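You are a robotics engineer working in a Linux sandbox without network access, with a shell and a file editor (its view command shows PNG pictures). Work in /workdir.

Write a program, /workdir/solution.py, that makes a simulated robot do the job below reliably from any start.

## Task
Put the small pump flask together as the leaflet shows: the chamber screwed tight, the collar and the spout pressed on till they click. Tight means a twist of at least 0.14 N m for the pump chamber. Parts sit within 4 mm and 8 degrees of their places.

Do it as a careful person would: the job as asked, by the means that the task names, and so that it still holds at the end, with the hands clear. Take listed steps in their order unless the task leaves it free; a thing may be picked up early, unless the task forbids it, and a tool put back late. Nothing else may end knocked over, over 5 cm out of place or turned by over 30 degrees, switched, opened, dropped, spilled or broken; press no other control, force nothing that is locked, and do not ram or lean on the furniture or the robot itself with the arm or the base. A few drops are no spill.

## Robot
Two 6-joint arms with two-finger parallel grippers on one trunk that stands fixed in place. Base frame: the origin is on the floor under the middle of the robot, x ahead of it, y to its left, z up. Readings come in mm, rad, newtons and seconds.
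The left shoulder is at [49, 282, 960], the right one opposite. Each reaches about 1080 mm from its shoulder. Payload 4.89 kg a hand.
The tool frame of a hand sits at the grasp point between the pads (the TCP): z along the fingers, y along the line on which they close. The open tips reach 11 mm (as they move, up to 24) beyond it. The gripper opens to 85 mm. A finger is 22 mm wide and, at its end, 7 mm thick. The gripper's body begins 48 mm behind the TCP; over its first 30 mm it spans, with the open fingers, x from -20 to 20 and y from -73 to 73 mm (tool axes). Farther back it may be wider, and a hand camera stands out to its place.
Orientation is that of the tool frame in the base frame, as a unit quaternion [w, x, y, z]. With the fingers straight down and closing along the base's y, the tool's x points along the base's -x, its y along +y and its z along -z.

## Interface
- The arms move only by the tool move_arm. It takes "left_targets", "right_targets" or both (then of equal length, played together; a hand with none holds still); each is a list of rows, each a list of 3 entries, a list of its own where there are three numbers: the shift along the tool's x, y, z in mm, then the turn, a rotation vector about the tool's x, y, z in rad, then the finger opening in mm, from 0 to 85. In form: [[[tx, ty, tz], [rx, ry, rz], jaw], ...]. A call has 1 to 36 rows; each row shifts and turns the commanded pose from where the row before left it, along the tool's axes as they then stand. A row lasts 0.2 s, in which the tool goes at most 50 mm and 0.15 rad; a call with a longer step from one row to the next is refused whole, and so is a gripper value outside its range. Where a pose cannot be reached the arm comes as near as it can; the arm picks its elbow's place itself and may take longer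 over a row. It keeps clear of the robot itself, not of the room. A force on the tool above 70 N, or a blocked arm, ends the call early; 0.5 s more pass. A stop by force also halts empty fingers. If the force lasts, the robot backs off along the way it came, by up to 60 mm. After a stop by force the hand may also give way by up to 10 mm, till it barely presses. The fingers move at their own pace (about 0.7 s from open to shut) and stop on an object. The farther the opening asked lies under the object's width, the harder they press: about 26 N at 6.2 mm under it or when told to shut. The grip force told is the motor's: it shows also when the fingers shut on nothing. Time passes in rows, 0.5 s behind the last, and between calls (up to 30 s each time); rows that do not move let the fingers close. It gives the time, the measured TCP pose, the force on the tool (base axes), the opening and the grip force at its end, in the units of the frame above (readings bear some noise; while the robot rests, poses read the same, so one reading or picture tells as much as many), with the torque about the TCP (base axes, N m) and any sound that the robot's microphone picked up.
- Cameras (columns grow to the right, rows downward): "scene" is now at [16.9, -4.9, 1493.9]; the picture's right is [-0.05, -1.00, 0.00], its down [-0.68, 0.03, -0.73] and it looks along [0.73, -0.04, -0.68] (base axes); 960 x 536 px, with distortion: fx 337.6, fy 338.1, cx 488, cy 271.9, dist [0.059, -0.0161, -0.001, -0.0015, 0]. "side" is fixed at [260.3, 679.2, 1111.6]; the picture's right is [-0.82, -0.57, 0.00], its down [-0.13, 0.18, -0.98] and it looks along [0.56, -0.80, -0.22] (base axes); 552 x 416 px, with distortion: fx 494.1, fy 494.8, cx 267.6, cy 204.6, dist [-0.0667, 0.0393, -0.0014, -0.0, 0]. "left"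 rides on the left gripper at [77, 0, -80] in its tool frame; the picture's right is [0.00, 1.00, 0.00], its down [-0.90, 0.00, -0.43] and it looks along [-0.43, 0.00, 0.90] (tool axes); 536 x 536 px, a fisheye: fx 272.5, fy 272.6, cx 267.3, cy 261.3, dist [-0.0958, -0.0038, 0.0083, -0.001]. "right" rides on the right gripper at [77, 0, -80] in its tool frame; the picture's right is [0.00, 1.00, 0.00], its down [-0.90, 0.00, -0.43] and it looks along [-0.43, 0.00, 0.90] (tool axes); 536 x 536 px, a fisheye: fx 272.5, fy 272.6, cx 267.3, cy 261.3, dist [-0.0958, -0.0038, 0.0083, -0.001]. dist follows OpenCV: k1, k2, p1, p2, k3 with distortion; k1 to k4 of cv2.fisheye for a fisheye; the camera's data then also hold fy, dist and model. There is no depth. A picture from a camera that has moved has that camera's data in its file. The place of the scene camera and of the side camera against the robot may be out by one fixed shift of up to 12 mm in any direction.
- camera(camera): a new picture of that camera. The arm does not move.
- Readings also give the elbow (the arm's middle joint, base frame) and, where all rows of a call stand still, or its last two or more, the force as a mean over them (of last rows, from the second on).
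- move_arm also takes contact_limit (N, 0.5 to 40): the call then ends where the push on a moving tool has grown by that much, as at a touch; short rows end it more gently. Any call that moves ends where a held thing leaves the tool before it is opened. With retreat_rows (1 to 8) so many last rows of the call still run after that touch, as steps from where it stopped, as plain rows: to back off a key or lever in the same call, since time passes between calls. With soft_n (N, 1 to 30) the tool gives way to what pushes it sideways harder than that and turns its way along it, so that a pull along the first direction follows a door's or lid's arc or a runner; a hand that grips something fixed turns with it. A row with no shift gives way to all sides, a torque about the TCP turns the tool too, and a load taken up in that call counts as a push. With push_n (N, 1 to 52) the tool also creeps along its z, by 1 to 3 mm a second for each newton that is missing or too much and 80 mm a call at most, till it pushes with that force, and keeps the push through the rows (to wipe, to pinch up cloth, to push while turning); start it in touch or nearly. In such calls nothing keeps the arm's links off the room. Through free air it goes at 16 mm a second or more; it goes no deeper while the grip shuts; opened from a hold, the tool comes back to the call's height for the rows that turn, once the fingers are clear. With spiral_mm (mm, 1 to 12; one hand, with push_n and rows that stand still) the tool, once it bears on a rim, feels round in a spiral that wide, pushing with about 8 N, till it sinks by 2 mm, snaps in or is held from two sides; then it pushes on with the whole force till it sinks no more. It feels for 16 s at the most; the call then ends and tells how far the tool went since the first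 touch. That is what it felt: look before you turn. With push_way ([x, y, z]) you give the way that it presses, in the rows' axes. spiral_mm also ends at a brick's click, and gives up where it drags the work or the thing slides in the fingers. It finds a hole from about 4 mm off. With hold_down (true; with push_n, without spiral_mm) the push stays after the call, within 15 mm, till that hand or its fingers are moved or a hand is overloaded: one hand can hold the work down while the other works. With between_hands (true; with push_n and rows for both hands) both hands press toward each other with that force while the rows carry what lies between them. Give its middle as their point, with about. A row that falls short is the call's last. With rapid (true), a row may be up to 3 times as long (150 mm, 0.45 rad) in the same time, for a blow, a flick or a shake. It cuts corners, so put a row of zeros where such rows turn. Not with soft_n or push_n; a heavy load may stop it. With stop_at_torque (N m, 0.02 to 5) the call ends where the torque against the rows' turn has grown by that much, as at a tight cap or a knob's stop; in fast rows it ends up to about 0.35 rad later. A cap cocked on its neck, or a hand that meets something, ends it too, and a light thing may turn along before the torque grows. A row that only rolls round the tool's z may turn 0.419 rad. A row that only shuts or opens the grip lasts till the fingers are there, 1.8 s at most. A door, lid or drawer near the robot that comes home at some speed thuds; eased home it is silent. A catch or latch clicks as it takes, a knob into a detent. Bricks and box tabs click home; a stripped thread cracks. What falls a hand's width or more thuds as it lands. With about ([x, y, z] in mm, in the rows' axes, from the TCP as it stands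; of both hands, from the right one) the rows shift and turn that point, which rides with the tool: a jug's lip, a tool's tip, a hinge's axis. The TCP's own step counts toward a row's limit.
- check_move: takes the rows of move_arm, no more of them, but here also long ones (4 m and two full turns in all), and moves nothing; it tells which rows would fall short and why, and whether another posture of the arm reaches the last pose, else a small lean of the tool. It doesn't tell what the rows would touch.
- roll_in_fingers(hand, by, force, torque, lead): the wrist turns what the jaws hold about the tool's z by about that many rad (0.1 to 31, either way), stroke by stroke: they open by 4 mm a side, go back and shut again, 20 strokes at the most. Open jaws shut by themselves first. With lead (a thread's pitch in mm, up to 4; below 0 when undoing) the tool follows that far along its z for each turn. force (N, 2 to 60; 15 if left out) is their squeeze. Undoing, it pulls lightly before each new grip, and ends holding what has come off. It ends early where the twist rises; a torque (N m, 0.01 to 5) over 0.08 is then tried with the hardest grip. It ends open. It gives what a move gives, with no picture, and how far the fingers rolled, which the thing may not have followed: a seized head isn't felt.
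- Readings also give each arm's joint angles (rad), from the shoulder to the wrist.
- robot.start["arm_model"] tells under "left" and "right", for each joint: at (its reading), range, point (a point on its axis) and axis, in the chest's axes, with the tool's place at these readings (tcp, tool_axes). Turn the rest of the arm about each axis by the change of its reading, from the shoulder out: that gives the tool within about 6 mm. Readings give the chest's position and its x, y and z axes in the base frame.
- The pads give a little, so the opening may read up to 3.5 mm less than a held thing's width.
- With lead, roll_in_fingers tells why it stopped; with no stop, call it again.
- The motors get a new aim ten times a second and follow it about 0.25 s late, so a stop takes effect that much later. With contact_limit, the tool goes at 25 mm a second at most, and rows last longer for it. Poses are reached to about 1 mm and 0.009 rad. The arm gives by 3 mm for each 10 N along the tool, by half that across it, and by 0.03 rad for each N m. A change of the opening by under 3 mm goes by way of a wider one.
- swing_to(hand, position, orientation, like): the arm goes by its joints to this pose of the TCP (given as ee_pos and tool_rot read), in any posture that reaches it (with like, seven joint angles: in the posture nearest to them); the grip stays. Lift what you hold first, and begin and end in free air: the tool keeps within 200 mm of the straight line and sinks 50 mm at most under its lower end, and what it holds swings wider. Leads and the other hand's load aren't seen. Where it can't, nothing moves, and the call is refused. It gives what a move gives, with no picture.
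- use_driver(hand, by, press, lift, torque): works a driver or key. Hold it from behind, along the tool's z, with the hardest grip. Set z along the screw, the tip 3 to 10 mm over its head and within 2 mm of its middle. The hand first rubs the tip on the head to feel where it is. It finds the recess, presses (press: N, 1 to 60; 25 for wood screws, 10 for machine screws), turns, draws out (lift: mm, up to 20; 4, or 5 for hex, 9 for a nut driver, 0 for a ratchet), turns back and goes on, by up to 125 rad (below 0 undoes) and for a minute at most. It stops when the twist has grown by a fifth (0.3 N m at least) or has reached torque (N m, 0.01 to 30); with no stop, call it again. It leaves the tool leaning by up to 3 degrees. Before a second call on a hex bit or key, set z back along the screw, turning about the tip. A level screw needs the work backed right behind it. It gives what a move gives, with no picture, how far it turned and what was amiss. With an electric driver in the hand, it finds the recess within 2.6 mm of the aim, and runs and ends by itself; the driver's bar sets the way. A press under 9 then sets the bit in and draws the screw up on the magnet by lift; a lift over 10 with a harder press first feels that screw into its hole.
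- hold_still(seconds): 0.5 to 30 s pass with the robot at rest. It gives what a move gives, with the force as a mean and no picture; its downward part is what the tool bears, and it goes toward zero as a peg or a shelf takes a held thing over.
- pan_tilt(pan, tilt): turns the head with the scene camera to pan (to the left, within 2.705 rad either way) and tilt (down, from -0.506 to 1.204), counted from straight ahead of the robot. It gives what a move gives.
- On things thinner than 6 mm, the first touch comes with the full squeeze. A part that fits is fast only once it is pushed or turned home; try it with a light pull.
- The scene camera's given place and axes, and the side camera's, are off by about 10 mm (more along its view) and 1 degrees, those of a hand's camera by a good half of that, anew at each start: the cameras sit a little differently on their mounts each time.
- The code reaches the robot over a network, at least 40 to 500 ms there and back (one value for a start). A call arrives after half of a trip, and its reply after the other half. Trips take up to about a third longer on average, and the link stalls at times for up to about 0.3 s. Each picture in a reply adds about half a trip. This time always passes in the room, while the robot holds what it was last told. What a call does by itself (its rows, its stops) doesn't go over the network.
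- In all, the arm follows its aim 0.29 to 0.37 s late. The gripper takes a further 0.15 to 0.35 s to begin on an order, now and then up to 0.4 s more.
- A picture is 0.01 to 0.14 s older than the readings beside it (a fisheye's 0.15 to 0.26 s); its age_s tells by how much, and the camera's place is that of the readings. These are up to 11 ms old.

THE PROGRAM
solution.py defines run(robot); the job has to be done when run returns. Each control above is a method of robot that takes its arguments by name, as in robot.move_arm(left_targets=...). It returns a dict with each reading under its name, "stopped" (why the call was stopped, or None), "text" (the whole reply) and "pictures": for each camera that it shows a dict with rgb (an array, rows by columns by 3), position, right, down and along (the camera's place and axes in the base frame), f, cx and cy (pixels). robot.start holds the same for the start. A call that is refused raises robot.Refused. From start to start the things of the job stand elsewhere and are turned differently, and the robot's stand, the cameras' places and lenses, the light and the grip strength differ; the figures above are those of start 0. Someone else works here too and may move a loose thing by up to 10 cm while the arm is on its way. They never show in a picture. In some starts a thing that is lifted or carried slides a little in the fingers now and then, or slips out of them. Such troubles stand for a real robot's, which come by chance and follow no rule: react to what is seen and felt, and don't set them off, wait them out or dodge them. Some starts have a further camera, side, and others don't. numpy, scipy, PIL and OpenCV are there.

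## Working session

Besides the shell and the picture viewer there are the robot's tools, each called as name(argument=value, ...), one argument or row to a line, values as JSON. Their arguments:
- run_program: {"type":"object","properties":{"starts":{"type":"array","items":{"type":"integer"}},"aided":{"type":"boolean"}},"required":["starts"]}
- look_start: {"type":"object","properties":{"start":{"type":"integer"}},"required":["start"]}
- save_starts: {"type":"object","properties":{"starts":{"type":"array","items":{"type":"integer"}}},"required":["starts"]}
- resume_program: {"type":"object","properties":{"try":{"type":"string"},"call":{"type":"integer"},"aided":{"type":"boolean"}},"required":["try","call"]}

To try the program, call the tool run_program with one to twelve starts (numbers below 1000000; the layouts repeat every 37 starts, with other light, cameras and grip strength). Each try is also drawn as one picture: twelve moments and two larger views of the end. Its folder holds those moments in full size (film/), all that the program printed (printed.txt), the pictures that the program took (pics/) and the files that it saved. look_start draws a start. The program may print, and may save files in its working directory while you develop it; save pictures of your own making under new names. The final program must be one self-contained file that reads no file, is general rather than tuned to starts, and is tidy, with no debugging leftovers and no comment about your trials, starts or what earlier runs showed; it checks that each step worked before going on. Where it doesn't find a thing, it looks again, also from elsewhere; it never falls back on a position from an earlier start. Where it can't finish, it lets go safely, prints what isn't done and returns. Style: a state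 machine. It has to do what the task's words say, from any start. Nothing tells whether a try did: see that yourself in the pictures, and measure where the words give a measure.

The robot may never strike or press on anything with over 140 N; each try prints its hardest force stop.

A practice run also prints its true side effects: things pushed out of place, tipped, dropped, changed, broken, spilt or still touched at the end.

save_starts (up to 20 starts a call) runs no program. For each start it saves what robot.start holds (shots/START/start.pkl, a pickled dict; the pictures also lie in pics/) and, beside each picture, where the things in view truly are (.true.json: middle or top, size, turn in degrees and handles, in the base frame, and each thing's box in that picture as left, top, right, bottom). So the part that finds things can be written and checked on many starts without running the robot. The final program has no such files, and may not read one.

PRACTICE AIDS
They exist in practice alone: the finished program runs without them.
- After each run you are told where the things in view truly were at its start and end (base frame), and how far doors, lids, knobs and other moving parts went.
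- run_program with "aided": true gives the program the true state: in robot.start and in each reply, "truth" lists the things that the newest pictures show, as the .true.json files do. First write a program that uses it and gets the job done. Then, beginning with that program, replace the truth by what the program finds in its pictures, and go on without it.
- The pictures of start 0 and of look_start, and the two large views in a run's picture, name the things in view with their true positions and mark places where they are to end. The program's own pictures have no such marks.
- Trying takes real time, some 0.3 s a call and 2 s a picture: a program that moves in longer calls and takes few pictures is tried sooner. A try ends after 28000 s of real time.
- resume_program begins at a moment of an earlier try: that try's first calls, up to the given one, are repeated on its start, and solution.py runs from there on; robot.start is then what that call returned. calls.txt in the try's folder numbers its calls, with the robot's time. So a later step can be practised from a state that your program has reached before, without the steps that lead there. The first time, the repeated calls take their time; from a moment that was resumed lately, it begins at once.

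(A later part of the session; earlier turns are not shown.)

run_program(
  starts=[20,21,22,23,24,25,26,27,28,29,30,31],
  aided=false,
)

```text
start 20: the program ran to its end; ended at 801 s after 338 calls; force stops 0; side effects: none; picture: runs/038_start20/film.png
truly, at the start (base frame, mm): small pump flask middle [850.0, 9.0, 817.0], turned -88.0 degrees; neck gasket middle [716.0, 116.0, 747.0], turned -69.0 degrees; short siphon middle [886.0, 263.0, 827.0], turned -78.0 degrees; air valve middle [748.0, 229.0, 756.0], turned -78.0 degrees; pump spring middle [683.0, -80.0, 757.0], turned -61.0 degrees; pump bellows middle [885.0, -120.0, 760.0], turned -94.0 degrees; red plunger middle [759.0, -210.0, 752.0], turned -94.0 degrees; pump chamber middle [834.0, 167.0, 764.0], turned -80.0 degrees; top collar middle [891.0, -203.0, 751.0], turned -82.0 degrees; flask spout middle [742.0, -67.0, 751.0], turned -146.0 degrees; wooden valve holder middle [748.0, 229.0, 748.0], turned -78.0 degrees
truly, at the end (base frame, mm): small pump flask middle [849.0, 11.0, 817.0], turned -96.0 degrees; neck gasket middle [851.0, 30.0, 891.0], turned -75.0 degrees; short siphon middle [851.0, 30.0, 843.0], turned -100.0 degrees; air valve middle [851.0, 31.0, 916.0], turned -89.0 degrees; pump spring middle [851.0, 29.0, 924.0], turned -60.0 degrees; pump bellows middle [850.0, 30.0, 926.0], turned -98.0 degrees; red plunger middle [850.0, 30.0, 954.0], turned -82.0 degrees; pump chamber middle [851.0, 30.0, 907.0], turned 88.0 degrees; top collar middle [851.0, 30.0, 943.0], turned -71.0 degrees; flask spout middle [787.0, 35.0, 891.0], turned -94.0 degrees; wooden valve holder middle [748.0, 229.0, 748.0], turned -78.0 degrees; new seal middle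 [780.0, 440.0, 744.0], turned 180.0 degrees; black thumb nut middle [745.0, 530.0, 747.0], turned 180.0 degrees; wooden siphon holder middle [886.0, 263.0, 770.0], turned -78.0 degrees
collar: the collar is not where it was
The flask is together.

start 21: the program ran to its end; ended at 745 s after 316 calls; force stops 0; side effects: none; picture: runs/038_start21/film.png
truly, at the start (base frame, mm): small pump flask middle [863.0, -7.0, 817.0], turned -111.0 degrees; neck gasket middle [734.0, 102.0, 747.0], turned -92.0 degrees; short siphon middle [871.0, 273.0, 827.0], turned -105.0 degrees; air valve middle [690.0, 221.0, 756.0], turned -93.0 degrees; pump spring middle [680.0, -99.0, 757.0], turned -91.0 degrees; pump bellows middle [875.0, -133.0, 760.0], turned -85.0 degrees; red plunger middle [694.0, -189.0, 752.0], turned -103.0 degrees; pump chamber middle [819.0, 144.0, 764.0], turned -97.0 degrees; top collar middle [825.0, -227.0, 751.0], turned -73.0 degrees; flask spout middle [723.0, 25.0, 751.0], turned -167.0 degrees; wooden valve holder middle [690.0, 221.0, 748.0], turned -93.0 degrees; new seal middle [780.0, 440.0, 744.0], turned 180.0 degrees; wooden siphon holder middle [871.0, 274.0, 770.0], turned -105.0 degrees; black thumb nut middle [745.0, 530.0, 747.0], turned 180.0 degrees
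truly, at the end (base frame, mm): small pump flask middle [863.0, -7.0, 817.0], turned -116.0 degrees; neck gasket middle [871.0, 10.0, 891.0], turned -105.0 degrees; short siphon middle [871.0, 11.0, 843.0], turned -124.0 degrees; air valve middle [871.0, 11.0, 916.0], turned -105.0 degrees; pump spring middle [871.0, 10.0, 924.0], turned -89.0 degrees; pump bellows middle [870.0, 10.0, 926.0], turned -106.0 degrees; red plunger middle [870.0, 10.0, 954.0], turned -94.0 degrees; pump chamber middle [871.0, 10.0, 907.0], turned 76.0 degrees; top collar middle [871.0, 10.0, 943.0], turned -51.0 degrees; flask spout middle [813.0, 38.0, 891.0], turned -115.0 degrees; wooden valve holder middle [690.0, 223.0, 748.0], turned -93.0 degrees; new seal middle [780.0, 440.0, 744.0], turned 180.0 degrees; black thumb nut middle [745.0, 530.0, 747.0], turned 180.0 degrees; wooden siphon holder middle [871.0, 273.0, 770.0], turned -105.0 degrees
The flask is together.

start 22: the program ran to its end; ended at 1166 s after 479 calls; force stops 0; side effects: none; picture: runs/038_start22/film.png
truly, at the start (base frame, mm): small pump flask middle [830.0, -5.0, 817.0], turned -91.0 degrees; neck gasket middle [710.0, 115.0, 747.0], turned -100.0 degrees; short siphon middle [830.0, 219.0, 827.0], turned -110.0 degrees; air valve middle [737.0, 204.0, 756.0], turned -79.0 degrees; pump spring middle [713.0, -128.0, 757.0], turned -122.0 degrees; pump bellows middle [810.0, -121.0, 760.0], turned -91.0 degrees; red plunger middle [771.0, -216.0, 752.0], turned -121.0 degrees; pump chamber middle [845.0, 119.0, 764.0], turned -91.0 degrees; top collar middle [891.0, -199.0, 751.0], turned -98.0 degrees; flask spout middle [736.0, 29.0, 751.0], turned -167.0 degrees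; wooden valve holder middle [737.0, 204.0, 748.0], turned -79.0 degrees; wooden siphon holder middle [830.0, 219.0, 770.0], turned -110.0 degrees
truly, at the end (base frame, mm): small pump flask middle [826.0, 0.0, 817.0], turned -97.0 degrees; neck gasket middle [827.0, 18.0, 891.0], turned -111.0 degrees; short siphon middle [827.0, 18.0, 843.0], turned -131.0 degrees; air valve middle [827.0, 18.0, 916.0], turned -87.0 degrees; pump spring middle [828.0, 17.0, 924.0], turned -116.0 degrees; pump bellows middle [827.0, 18.0, 926.0], turned -84.0 degrees; red plunger middle [828.0, 18.0, 954.0], turned -107.0 degrees; pump chamber middle [828.0, 18.0, 907.0], turned 106.0 degrees; top collar middle [828.0, 18.0, 943.0], turned -83.0 degrees; flask spout middle [765.0, 26.0, 891.0], turned -97.0 degrees; wooden valve holder middle [737.0, 204.0, 748.0], turned -79.0 degrees; new seal middle [780.0, 440.0, 744.0], turned 180.0 degrees; wooden siphon holder middle [830.0, 219.0, 770.0], turned -110.0 degrees; black thumb nut middle [745.0, 530.0, 747.0], turned 180.0 degrees
spout: it has moved
spout: it has moved
spout: it has moved
spout: it does not lie where it was looked for
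spout: it is not on the flask
The flask is together.

start 23: the program ran to its end; ended at 760 s after 356 calls; force stops 0; side effects: none; picture: runs/038_start23/film.png
truly, at the start (base frame, mm): small pump flask middle [861.0, -9.0, 817.0], turned -74.0 degrees; neck gasket middle [735.0, 110.0, 747.0], turned -80.0 degrees; short siphon middle [847.0, 229.0, 827.0], turned -105.0 degrees; air valve middle [713.0, 181.0, 756.0], turned -69.0 degrees; pump spring middle [713.0, -137.0, 757.0], turned -106.0 degrees; pump bellows middle [880.0, -140.0, 760.0], turned -79.0 degrees; red plunger middle [770.0, -217.0, 752.0], turned -97.0 degrees; pump chamber middle [833.0, 134.0, 764.0], turned -101.0 degrees; top collar middle [962.0, -228.0, 751.0], turned -66.0 degrees; flask spout middle [750.0, -54.0, 751.0], turned 158.0 degrees; wooden valve holder middle [713.0, 181.0, 748.0], turned -69.0 degrees
truly, at the end (base frame, mm): small pump flask middle [860.0, -11.0, 817.0], turned -79.0 degrees; neck gasket middle [856.0, 8.0, 891.0], turned -83.0 degrees; short siphon middle [856.0, 8.0, 843.0], turned -124.0 degrees; air valve middle [856.0, 8.0, 916.0], turned -77.0 degrees; pump spring middle [856.0, 7.0, 924.0], turned -102.0 degrees; pump bellows middle [856.0, 8.0, 926.0], turned -70.0 degrees; red plunger middle [856.0, 8.0, 954.0], turned -85.0 degrees; pump chamber middle [856.0, 7.0, 907.0], turned 69.0 degrees; top collar middle [856.0, 7.0, 943.0], turned -49.0 degrees; flask spout middle [794.0, -5.0, 891.0], turned -79.0 degrees; wooden valve holder middle [713.0, 182.0, 748.0], turned -69.0 degrees; new seal middle [780.0, 440.0, 744.0], turned 180.0 degrees; black thumb nut middle [745.0, 530.0, 747.0], turned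 180.0 degrees; wooden siphon holder middle [846.0, 229.0, 770.0], turned -105.0 degrees
gasket: the gasket is not where it was
The flask is together.

start 24: the program ran to its end; ended at 788 s after 338 calls; force stops 0; side effects: none; picture: runs/038_start24/film.png
truly, at the start (base frame, mm): small pump flask middle [832.0, -11.0, 817.0], turned -82.0 degrees; neck gasket middle [737.0, 118.0, 747.0], turned -117.0 degrees; short siphon middle [891.0, 276.0, 827.0], turned -114.0 degrees; air valve middle [731.0, 190.0, 756.0], turned -78.0 degrees; pump spring middle [754.0, -138.0, 757.0], turned -96.0 degrees; pump bellows middle [831.0, -187.0, 760.0], turned -88.0 degrees; red plunger middle [722.0, -215.0, 752.0], turned -67.0 degrees; pump chamber middle [827.0, 163.0, 764.0], turned -77.0 degrees; top collar middle [919.0, -143.0, 751.0], turned -94.0 degrees; flask spout middle [700.0, -17.0, 751.0], turned 155.0 degrees; wooden valve holder middle [731.0, 190.0, 748.0], turned -78.0 degrees
truly, at the end (base frame, mm): small pump flask middle [827.0, -5.0, 817.0], turned -91.0 degrees; neck gasket middle [827.0, 13.0, 891.0], turned 157.0 degrees; short siphon middle [828.0, 14.0, 843.0], turned -133.0 degrees; air valve middle [827.0, 14.0, 916.0], turned -74.0 degrees; pump spring middle [828.0, 14.0, 924.0], turned -75.0 degrees; pump bellows middle [827.0, 13.0, 926.0], turned -73.0 degrees; red plunger middle [827.0, 13.0, 954.0], turned -54.0 degrees; pump chamber middle [827.0, 13.0, 907.0], turned 88.0 degrees; top collar middle [827.0, 13.0, 943.0], turned -97.0 degrees; flask spout middle [763.0, 14.0, 891.0], turned -90.0 degrees; wooden valve holder middle [731.0, 190.0, 748.0], turned -78.0 degrees; new seal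 middle [780.0, 440.0, 744.0], turned 180.0 degrees; black thumb nut middle [745.0, 530.0, 747.0], turned 180.0 degrees; wooden siphon holder middle [891.0, 276.0, 770.0], turned -114.0 degrees
The flask is together.

start 25: the program ran to its end; ended at 878 s after 373 calls; force stops 0; side effects: none; picture: runs/038_start25/film.png
truly, at the start (base frame, mm): small pump flask middle [837.0, -19.0, 817.0], turned -87.0 degrees; neck gasket middle [716.0, 131.0, 747.0], turned -111.0 degrees; short siphon middle [841.0, 278.0, 827.0], turned -85.0 degrees; air valve middle [827.0, 185.0, 756.0], turned -72.0 degrees; pump spring middle [721.0, -105.0, 757.0], turned -76.0 degrees; pump bellows middle [863.0, -142.0, 760.0], turned -60.0 degrees; red plunger middle [733.0, -221.0, 752.0], turned -56.0 degrees; pump chamber middle [812.0, 112.0, 764.0], turned -82.0 degrees; top collar middle [962.0, -190.0, 751.0], turned -69.0 degrees; flask spout middle [719.0, 15.0, 751.0], turned -178.0 degrees
truly, at the end (base frame, mm): small pump flask middle [840.0, -18.0, 817.0], turned -84.0 degrees; neck gasket middle [838.0, 1.0, 891.0], turned -106.0 degrees; short siphon middle [839.0, 0.0, 843.0], turned -101.0 degrees; air valve middle [838.0, 0.0, 916.0], turned -83.0 degrees; pump spring middle [838.0, 0.0, 924.0], turned -71.0 degrees; pump bellows middle [838.0, 0.0, 926.0], turned -50.0 degrees; red plunger middle [837.0, 0.0, 954.0], turned -45.0 degrees; pump chamber middle [838.0, 0.0, 907.0], turned 137.0 degrees; top collar middle [838.0, 0.0, 943.0], turned -54.0 degrees; flask spout middle [775.0, -7.0, 891.0], turned -83.0 degrees; new seal middle [780.0, 440.0, 744.0], turned 180.0 degrees; wooden siphon holder middle [841.0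, 278.0, 770.0], turned -85.0 degrees; black thumb nut middle [745.0, 530.0, 747.0], turned 180.0 degrees; wooden valve holder middle [827.0, 185.0, 748.0], turned -72.0 degrees
collar: the fingers did not get hold of it
The flask is together.

start 26: the program ran to its end; ended at 794 s after 341 calls; force stops 0; side effects: none; picture: runs/038_start26/film.png
truly, at the start (base frame, mm): small pump flask middle [866.0, -14.0, 817.0], turned -97.0 degrees; neck gasket middle [731.0, 85.0, 747.0], turned -93.0 degrees; short siphon middle [819.0, 239.0, 827.0], turned -91.0 degrees; air valve middle [705.0, 227.0, 756.0], turned -101.0 degrees; pump spring middle [720.0, -121.0, 757.0], turned -83.0 degrees; pump bellows middle [796.0, -174.0, 760.0], turned -100.0 degrees; red plunger middle [723.0, -217.0, 752.0], turned -95.0 degrees; pump chamber middle [830.0, 121.0, 764.0], turned -87.0 degrees; top collar middle [924.0, -166.0, 751.0], turned -74.0 degrees; flask spout middle [698.0, -52.0, 751.0], turned -166.0 degrees; wooden valve holder middle [705.0, 227.0, 748.0], turned -101.0 degrees; wooden siphon holder middle [819.0, 239.0, 770.0], turned -91.0 degrees; new seal middle [780.0, 440.0, 744.0], turned 180.0 degrees; black thumb nut middle [745.0, 530.0, 747.0], turned 180.0 degrees
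truly, at the end (base frame, mm): small pump flask middle [867.0, -14.0, 817.0], turned -98.0 degrees; neck gasket middle [870.0, 4.0, 891.0], turned -95.0 degrees; short siphon middle [870.0, 4.0, 843.0], turned -104.0 degrees; air valve middle [869.0, 4.0, 916.0], turned -112.0 degrees; pump spring middle [869.0, 5.0, 924.0], turned -71.0 degrees; pump bellows middle [869.0, 4.0, 926.0], turned -74.0 degrees; red plunger middle [869.0, 4.0, 954.0], turned -85.0 degrees; pump chamber middle [869.0, 4.0, 907.0], turned 86.0 degrees; top collar middle [869.0, 4.0, 943.0], turned -77.0 degrees; flask spout middle [806.0, 13.0, 891.0], turned -99.0 degrees; wooden valve holder middle [705.0, 227.0, 748.0], turned -101.0 degrees; new seal middle [780.0, 440.0, 744.0], turned 180.0 degrees; wooden siphon holder middle [819.0, 239.0, 770.0], turned -91.0 degrees; black thumb nut middle [745.0, 530.0, 747.0], turned 180.0 degrees; brass ring nut middle [920.0, 380.0, 746.0], turned 180.0 degrees
bellows: the bellows is not where it was
The flask is together.

start 27: the program ran to its end; ended at 746 s after 359 calls; force stops 0; side effects: none; picture: runs/038_start27/film.png
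truly, at the start (base frame, mm): small pump flask middle [858.0, -5.0, 817.0], turned -85.0 degrees; neck gasket middle [755.0, 155.0, 747.0], turned -105.0 degrees; short siphon middle [894.0, 250.0, 827.0], turned -93.0 degrees; air valve middle [712.0, 251.0, 756.0], turned -63.0 degrees; pump spring middle [687.0, -113.0, 757.0], turned -81.0 degrees; pump bellows middle [789.0, -127.0, 760.0], turned -86.0 degrees; red plunger middle [718.0, -212.0, 752.0], turned -60.0 degrees; pump chamber middle [887.0, 142.0, 764.0], turned -85.0 degrees; top collar middle [906.0, -160.0, 751.0], turned -60.0 degrees; flask spout middle [743.0, -48.0, 751.0], turned 174.0 degrees; wooden valve holder middle [712.0, 251.0, 748.0], turned -63.0 degrees; wooden siphon holder middle [894.0, 250.0, 770.0], turned -93.0 degrees; new seal middle [780.0, 440.0, 744.0], turned 180.0 degrees
truly, at the end (base frame, mm): small pump flask middle [853.0, -8.0, 817.0], turned -92.0 degrees; neck gasket middle [854.0, 10.0, 891.0], turned -114.0 degrees; short siphon middle [854.0, 10.0, 843.0], turned -106.0 degrees; air valve middle [854.0, 10.0, 916.0], turned -74.0 degrees; pump spring middle [854.0, 11.0, 924.0], turned -78.0 degrees; pump bellows middle [854.0, 11.0, 926.0], turned -79.0 degrees; red plunger middle [854.0, 11.0, 954.0], turned -49.0 degrees; pump chamber middle [854.0, 11.0, 907.0], turned 82.0 degrees; top collar middle [854.0, 11.0, 943.0], turned -48.0 degrees; flask spout middle [790.0, 13.0, 891.0], turned -92.0 degrees; wooden valve holder middle [712.0, 251.0, 748.0], turned -63.0 degrees; new seal middle [780.0, 440.0, 744.0], turned 180.0 degrees; black thumb nut middle [745.0, 530.0, 747.0], turned 180.0 degrees; wooden siphon holder middle [894.0,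 250.0, 770.0], turned -93.0 degrees
chamber: the chamber is not where it was
The flask is together.

start 28: the program ran to its end; ended at 1481 s after 543 calls; force stops 0; side effects: pf spring on the floor; picture: runs/038_start28/film.png
truly, at the start (base frame, mm): small pump flask middle [858.0, -3.0, 817.0], turned -101.0 degrees; neck gasket middle [726.0, 154.0, 747.0], turned -99.0 degrees; short siphon middle [823.0, 249.0, 827.0], turned -94.0 degrees; air valve middle [712.0, 222.0, 756.0], turned -93.0 degrees; pump spring middle [835.0, -215.0, 757.0], turned -101.0 degrees; pump bellows middle [836.0, -149.0, 760.0], turned -84.0 degrees; red plunger middle [762.0, -210.0, 752.0], turned -108.0 degrees; pump chamber middle [861.0, 129.0, 764.0], turned -84.0 degrees; top collar middle [935.0, -175.0, 751.0], turned -73.0 degrees; flask spout middle [713.0, 19.0, 751.0], turned -140.0 degrees; wooden valve holder middle [712.0, 222.0, 748.0], turned -93.0 degrees
truly, at the end (base frame, mm): small pump flask middle [857.0, -2.0, 817.0], turned -105.0 degrees; neck gasket middle [861.0, 15.0, 891.0], turned -77.0 degrees; short siphon middle [861.0, 15.0, 843.0], turned -109.0 degrees; air valve middle [860.0, 15.0, 916.0], turned -102.0 degrees; pump spring middle [484.0, -514.0, 12.0], turned -118.0 degrees; pump bellows middle [836.0, -149.0, 760.0], turned -84.0 degrees; red plunger middle [761.0, -211.0, 752.0], turned -106.0 degrees; pump chamber middle [861.0, 16.0, 907.0], turned 116.0 degrees; top collar middle [935.0, -175.0, 751.0], turned -73.0 degrees; flask spout middle [713.0, 19.0, 751.0], turned -139.0 degrees; wooden valve holder middle [712.0, 222.0, 748.0], turned -93.0 degrees; new seal middle [780.0,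 440.0, 744.0], turned 180.0 degrees; wooden siphon holder middle [823.0, 250.0, 770.0], turned -94.0 degrees; black thumb nut middle [745.0, 530.0, 747.0], turned 180.0 degrees
spring: it slipped out of the fingers
spring: it does not lie where it was looked for
spring: it is not on the flask
spring: neither hand reaches it
spring: it is not on the flask
spring: it does not lie where it was looked for
spring: it is not on the flask
spring: it does not lie where it was looked for
spring: it is not on the flask
spring: neither hand reaches it
spring: it is not on the flask
spring: neither hand reaches it
spring: it is not on the flask
spring: it lies farther off
spring: the hand met something on its way
spring: it does not lie where it was looked for
spring: it is not on the flask
spring: neither hand reaches it
spring: it is not on the flask
spring: it does not lie where it was looked for
spring: it is not on the flask
spring: neither hand reaches it
Not fitted: spring, bellows, plunger, collar, spout

start 29: the program ran to its end; ended at 1297 s after 489 calls; force stops 0; side effects: mt nut tipped; pf valve on the floor; mt nut was pushed out of place; mt nut was dropped, not set down; picture: runs/038_start29/film.png
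truly, at the start (base frame, mm): small pump flask middle [877.0, -17.0, 817.0], turned -88.0 degrees; neck gasket middle [769.0, 86.0, 747.0], turned -90.0 degrees; short siphon middle [882.0, 256.0, 827.0], turned -73.0 degrees; air valve middle [774.0, 234.0, 756.0], turned -106.0 degrees; pump spring middle [771.0, -155.0, 757.0], turned -102.0 degrees; pump bellows middle [849.0, -144.0, 760.0], turned -89.0 degrees; red plunger middle [775.0, -221.0, 752.0], turned -102.0 degrees; pump chamber middle [849.0, 130.0, 764.0], turned -126.0 degrees; top collar middle [936.0, -179.0, 751.0], turned -74.0 degrees; flask spout middle [701.0, -6.0, 751.0], turned -169.0 degrees; wooden valve holder middle [774.0, 234.0, 748.0], turned -106.0 degrees; new seal middle [780.0, 440.0, 744.0], turned 180.0 degrees; wooden siphon holder middle [882.0, 256.0, 770.0], turned -73.0 degrees
truly, at the end (base frame, mm): small pump flask middle [873.0, -16.0, 817.0], turned -94.0 degrees; neck gasket middle [874.0, 3.0, 891.0], turned -94.0 degrees; short siphon middle [874.0, 3.0, 843.0], turned -93.0 degrees; air valve middle [475.0, -173.0, 7.0], turned 84.0 degrees; pump spring middle [771.0, -155.0, 757.0], turned -102.0 degrees; pump bellows middle [849.0, -144.0, 760.0], turned -89.0 degrees; red plunger middle [775.0, -221.0, 752.0], turned -102.0 degrees; pump chamber middle [874.0, 3.0, 907.0], turned 43.0 degrees; top collar middle [936.0, -179.0, 751.0], turned -74.0 degrees; flask spout middle [701.0, -6.0, 751.0], turned -169.0 degrees; brass ring nut middle [801.0, 108.0, 746.0], turned 36.0 degrees; wooden valve holder middle [774.0, 234.0, 748.0], turned -106.0 degrees; flask leaflet middle [1055.0, 86.0, 883.0], turned -88.0 degrees; wooden siphon holder middle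 [882.0, 256.0, 770.0], turned -73.0 degrees; new seal middle [780.0, 440.0, 744.0], turned 180.0 degrees; black thumb nut middle [745.0, 530.0, 747.0], turned 180.0 degrees
valve: it slipped out of the fingers
valve: it does not lie where it was looked for
valve: it is not on the flask
valve: the hand met something on its way
valve: it slipped out of the fingers
valve: it does not lie where it was looked for
valve: it is not on the flask
valve: it lies farther off
valve: the fingers did not get hold of it
valve: the hand met something on its way
valve: the fingers did not get hold of it
valve: the hand met something on its way
valve: the hand met something on its way
valve: the hand met something on its way
valve: it slipped out of the fingers
Not fitted: valve, spring, bellows, plunger, collar, spout

start 30: the program ran to its end; ended at 1613 s after 526 calls; force stops 0; side effects: none; picture: runs/038_start30/film.png
truly, at the start (base frame, mm): small pump flask middle [861.0, -8.0, 817.0], turned -75.0 degrees; neck gasket middle [723.0, 142.0, 747.0], turned -56.0 degrees; short siphon middle [835.0, 231.0, 827.0], turned -61.0 degrees; air valve middle [718.0, 233.0, 756.0], turned -99.0 degrees; pump spring middle [783.0, -157.0, 757.0], turned -74.0 degrees; pump bellows middle [878.0, -133.0, 760.0], turned -89.0 degrees; red plunger middle [705.0, -218.0, 752.0], turned -72.0 degrees; pump chamber middle [862.0, 134.0, 764.0], turned -92.0 degrees; top collar middle [873.0, -207.0, 751.0], turned -82.0 degrees; flask spout middle [732.0, 21.0, 751.0], turned 179.0 degrees; wooden valve holder middle [718.0, 233.0, 748.0], turned -99.0 degrees; wooden siphon holder middle [835.0, 231.0, 770.0], turned -61.0 degrees; new seal middle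 [780.0, 440.0, 744.0], turned 180.0 degrees
truly, at the end (base frame, mm): small pump flask middle [861.0, -10.0, 817.0], turned -78.0 degrees; neck gasket middle [858.0, 8.0, 891.0], turned -64.0 degrees; short siphon middle [857.0, 8.0, 843.0], turned -67.0 degrees; air valve middle [666.0, 366.0, 747.0], turned 74.0 degrees; pump spring middle [783.0, -157.0, 757.0], turned -74.0 degrees; pump bellows middle [878.0, -133.0, 760.0], turned -89.0 degrees; red plunger middle [705.0, -218.0, 752.0], turned -72.0 degrees; pump chamber middle [857.0, 8.0, 907.0], turned 96.0 degrees; top collar middle [873.0, -207.0, 751.0], turned -82.0 degrees; flask spout middle [732.0, 21.0, 751.0], turned 179.0 degrees; wooden valve holder middle [722.0, 228.0, 748.0], turned -90.0 degrees; new seal middle [780.0, 440.0, 744.0], turned 180.0 degrees; wooden siphon holder middle [835.0, 231.0, 770.0], turned -61.0 degrees; black thumb nut middle [745.0, 530.0, 747.0], turned 180.0 degrees
valve: it slipped out of the fingers
valve: the fingers did not get hold of it
valve: neither hand reaches it
valve: it is not on the flask
valve: neither hand reaches it
valve: it is not on the flask
valve: the hand met something on its way
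valve: the fingers did not get hold of it
valve: the hand met something on its way
valve: neither hand reaches it
valve: it is not on the flask
valve: neither hand reaches it
valve: it is not on the flask
valve: neither hand reaches it
valve: it is not on the flask
valve: neither hand reaches it
valve: it is not on the flask
valve: the hand met something on its way
valve: neither hand reaches it
Not fitted: valve, spring, bellows, plunger, collar, spout

start 31: the program ran to its end; ended at 722 s after 312 calls; force stops 0; side effects: none; picture: runs/038_start31/film.png
truly, at the start (base frame, mm): small pump flask middle [811.0, -2.0, 817.0], turned -90.0 degrees; neck gasket middle [751.0, 181.0, 747.0], turned -79.0 degrees; short siphon middle [863.0, 235.0, 827.0], turned -118.0 degrees; air valve middle [759.0, 265.0, 756.0], turned -58.0 degrees; pump spring middle [696.0, -88.0, 757.0], turned -97.0 degrees; pump bellows middle [811.0, -131.0, 760.0], turned -82.0 degrees; red plunger middle [755.0, -225.0, 752.0], turned -109.0 degrees; pump chamber middle [857.0, 138.0, 764.0], turned -87.0 degrees; top collar middle [836.0, -215.0, 751.0], turned -104.0 degrees; flask spout middle [705.0, -26.0, 751.0], turned -140.0 degrees; wooden valve holder middle [759.0, 265.0, 748.0], turned -58.0 degrees; wooden siphon holder middle [863.0, 235.0, 770.0], turned -118.0 degrees
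truly, at the end (base frame, mm): small pump flask middle [809.0, -2.0, 817.0], turned -91.0 degrees; neck gasket middle [809.0, 16.0, 891.0], turned -61.0 degrees; short siphon middle [810.0, 16.0, 843.0], turned -134.0 degrees; air valve middle [810.0, 16.0, 916.0], turned -73.0 degrees; pump spring middle [811.0, 15.0, 924.0], turned -94.0 degrees; pump bellows middle [810.0, 16.0, 926.0], turned -71.0 degrees; red plunger middle [810.0, 17.0, 954.0], turned -94.0 degrees; pump chamber middle [810.0, 16.0, 907.0], turned 114.0 degrees; top collar middle [810.0, 16.0, 943.0], turned -88.0 degrees; flask spout middle [746.0, 18.0, 891.0], turned -93.0 degrees; wooden valve holder middle [758.0, 265.0, 748.0], turned -58.0 degrees; new seal middle [780.0, 440.0, 744.0], turned 180.0 degrees; black thumb nut middle [745.0, 530.0, 747.0], turned 180.0 degrees; wooden siphon holder middle [864.0, 235.0, 770.0], turned -118.0 degrees
The flask is together.
```

```bash
cd /workdir && cp solution.py dev/sol_v38.py && cp -r src src_v38 && ls runs/038_start29 runs/038_start29/pics | head -80; head -c 1500 runs/038_start29/calls.txt; echo; grep -n -i "left the tool\|thud" runs/038_start2[89]/calls.txt runs/038_start30/calls.txt | cut -c1-300
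```

```text
runs/038_start29:
calls.txt
film
film.png
pics
printed.txt
solution.py

runs/038_start29/pics:
000_left.json
000_left.png
000_right.json
000_right.png
000_scene.json
000_scene.png
000_side.json
000_side.png
003_right.json
003_right.png
006_right.json
006_right.png
008_right.json
008_right.png
011_right.json
011_right.png
015_left.json
015_left.png
017_left.json
017_left.png
020_left.json
020_left.png
022_left.json
022_left.png
026_left.json
026_left.png
029_left.json
029_left.png
034_left.json
034_left.png
041_left.json
041_left.png
046_left.json
046_left.png
055_left.json
055_left.png
059_left.json
059_left.png
061_left.json
061_left.png
066_left.json
066_left.png
073_left.json
073_left.png
078_left.json
078_left.png
084_left.json
084_left.png
087_left.json
087_left.png
090_left.json
090_left.png
094_left.json
094_left.png
101_left.json
101_left.png
106_left.json
106_left.png
111_left.json
111_left.png
120_left.json
120_left.png
128_left.json
128_left.png
137_left.json
137_left.png
145_left.json
145_left.png
153_left.json
153_left.png
161_left.json
1 2.0 s move_arm
2 4.1 s move_arm
3 4.2 s camera
4 7.2 s move_arm
5 7.2 s camera
6 11.0 s move_arm
7 11.1 s camera
8 14.7 s move_arm
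9 14.7 s camera
10 18.5 s move_arm
11 20.8 s move_arm
12 20.9 s camera
13 23.9 s move_arm
14 23.9 s camera
15 27.7 s move_arm
16 27.8 s camera
17 31.4 s move_arm
18 31.5 s camera
19 55.2 s check_move
20 58.6 s move_arm
21 58.6 s camera
22 65.5 s move_arm
23 65.5 s camera
24 67.8 s move_arm
25 70.9 s move_arm
26 72.9 s move_arm
27 72.9 s camera
28 75.1 s move_arm
29 76.9 s move_arm
30 77.0 s check_move
31 79.1 s move_arm
32 81.2 s move_arm
33 81.3 s camera
34 82.8 s move_arm
35 85.5 s move_arm
36 86.9 s move_arm
37 86.9 s camera
38 88.8 s move_arm
39 91.3 s move_arm
40 92.6 s move_arm
41 109.6 s move_arm
42 111.8 s move_arm
43 114.3 s move_arm
44 114.4 s camera
45 114.6 s check_move
46 117.5 s move_arm
47 117.6 s camera
48 119.2 s move_arm
49 119.3 s camera
50 121.7 s move_arm
51 124.9 s move_arm
52 126.8 s move_arm
53 126.9 s camera
54 129.1 s move_arm
55 130.9 s move_arm
56 130.9 s check_move
57 133.1 s move_arm
58 136.0 s move_arm
59 136.1 s camera
60 137.6 s move_arm
61 144.7 s move_arm
62 146.1 s move_arm
63 146.1 s camera
64 148.0 s move_arm
65 152.0 s move_arm
66 153.7 s move_arm
67 156.3 s move_arm
68 156.3 s camera
69 156.6 s check_move
70 158.7 s move_arm
71 158.8 s camera
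72 165.4 s move_arm
73 165.5 s camera
74 167.7 s move_arm
75 171.1 s move_arm
76 173.5 s move_arm
77 173.6 s camera
78 175.8 s move_arm
79 177.5 s move_arm
80 177.6 s
```

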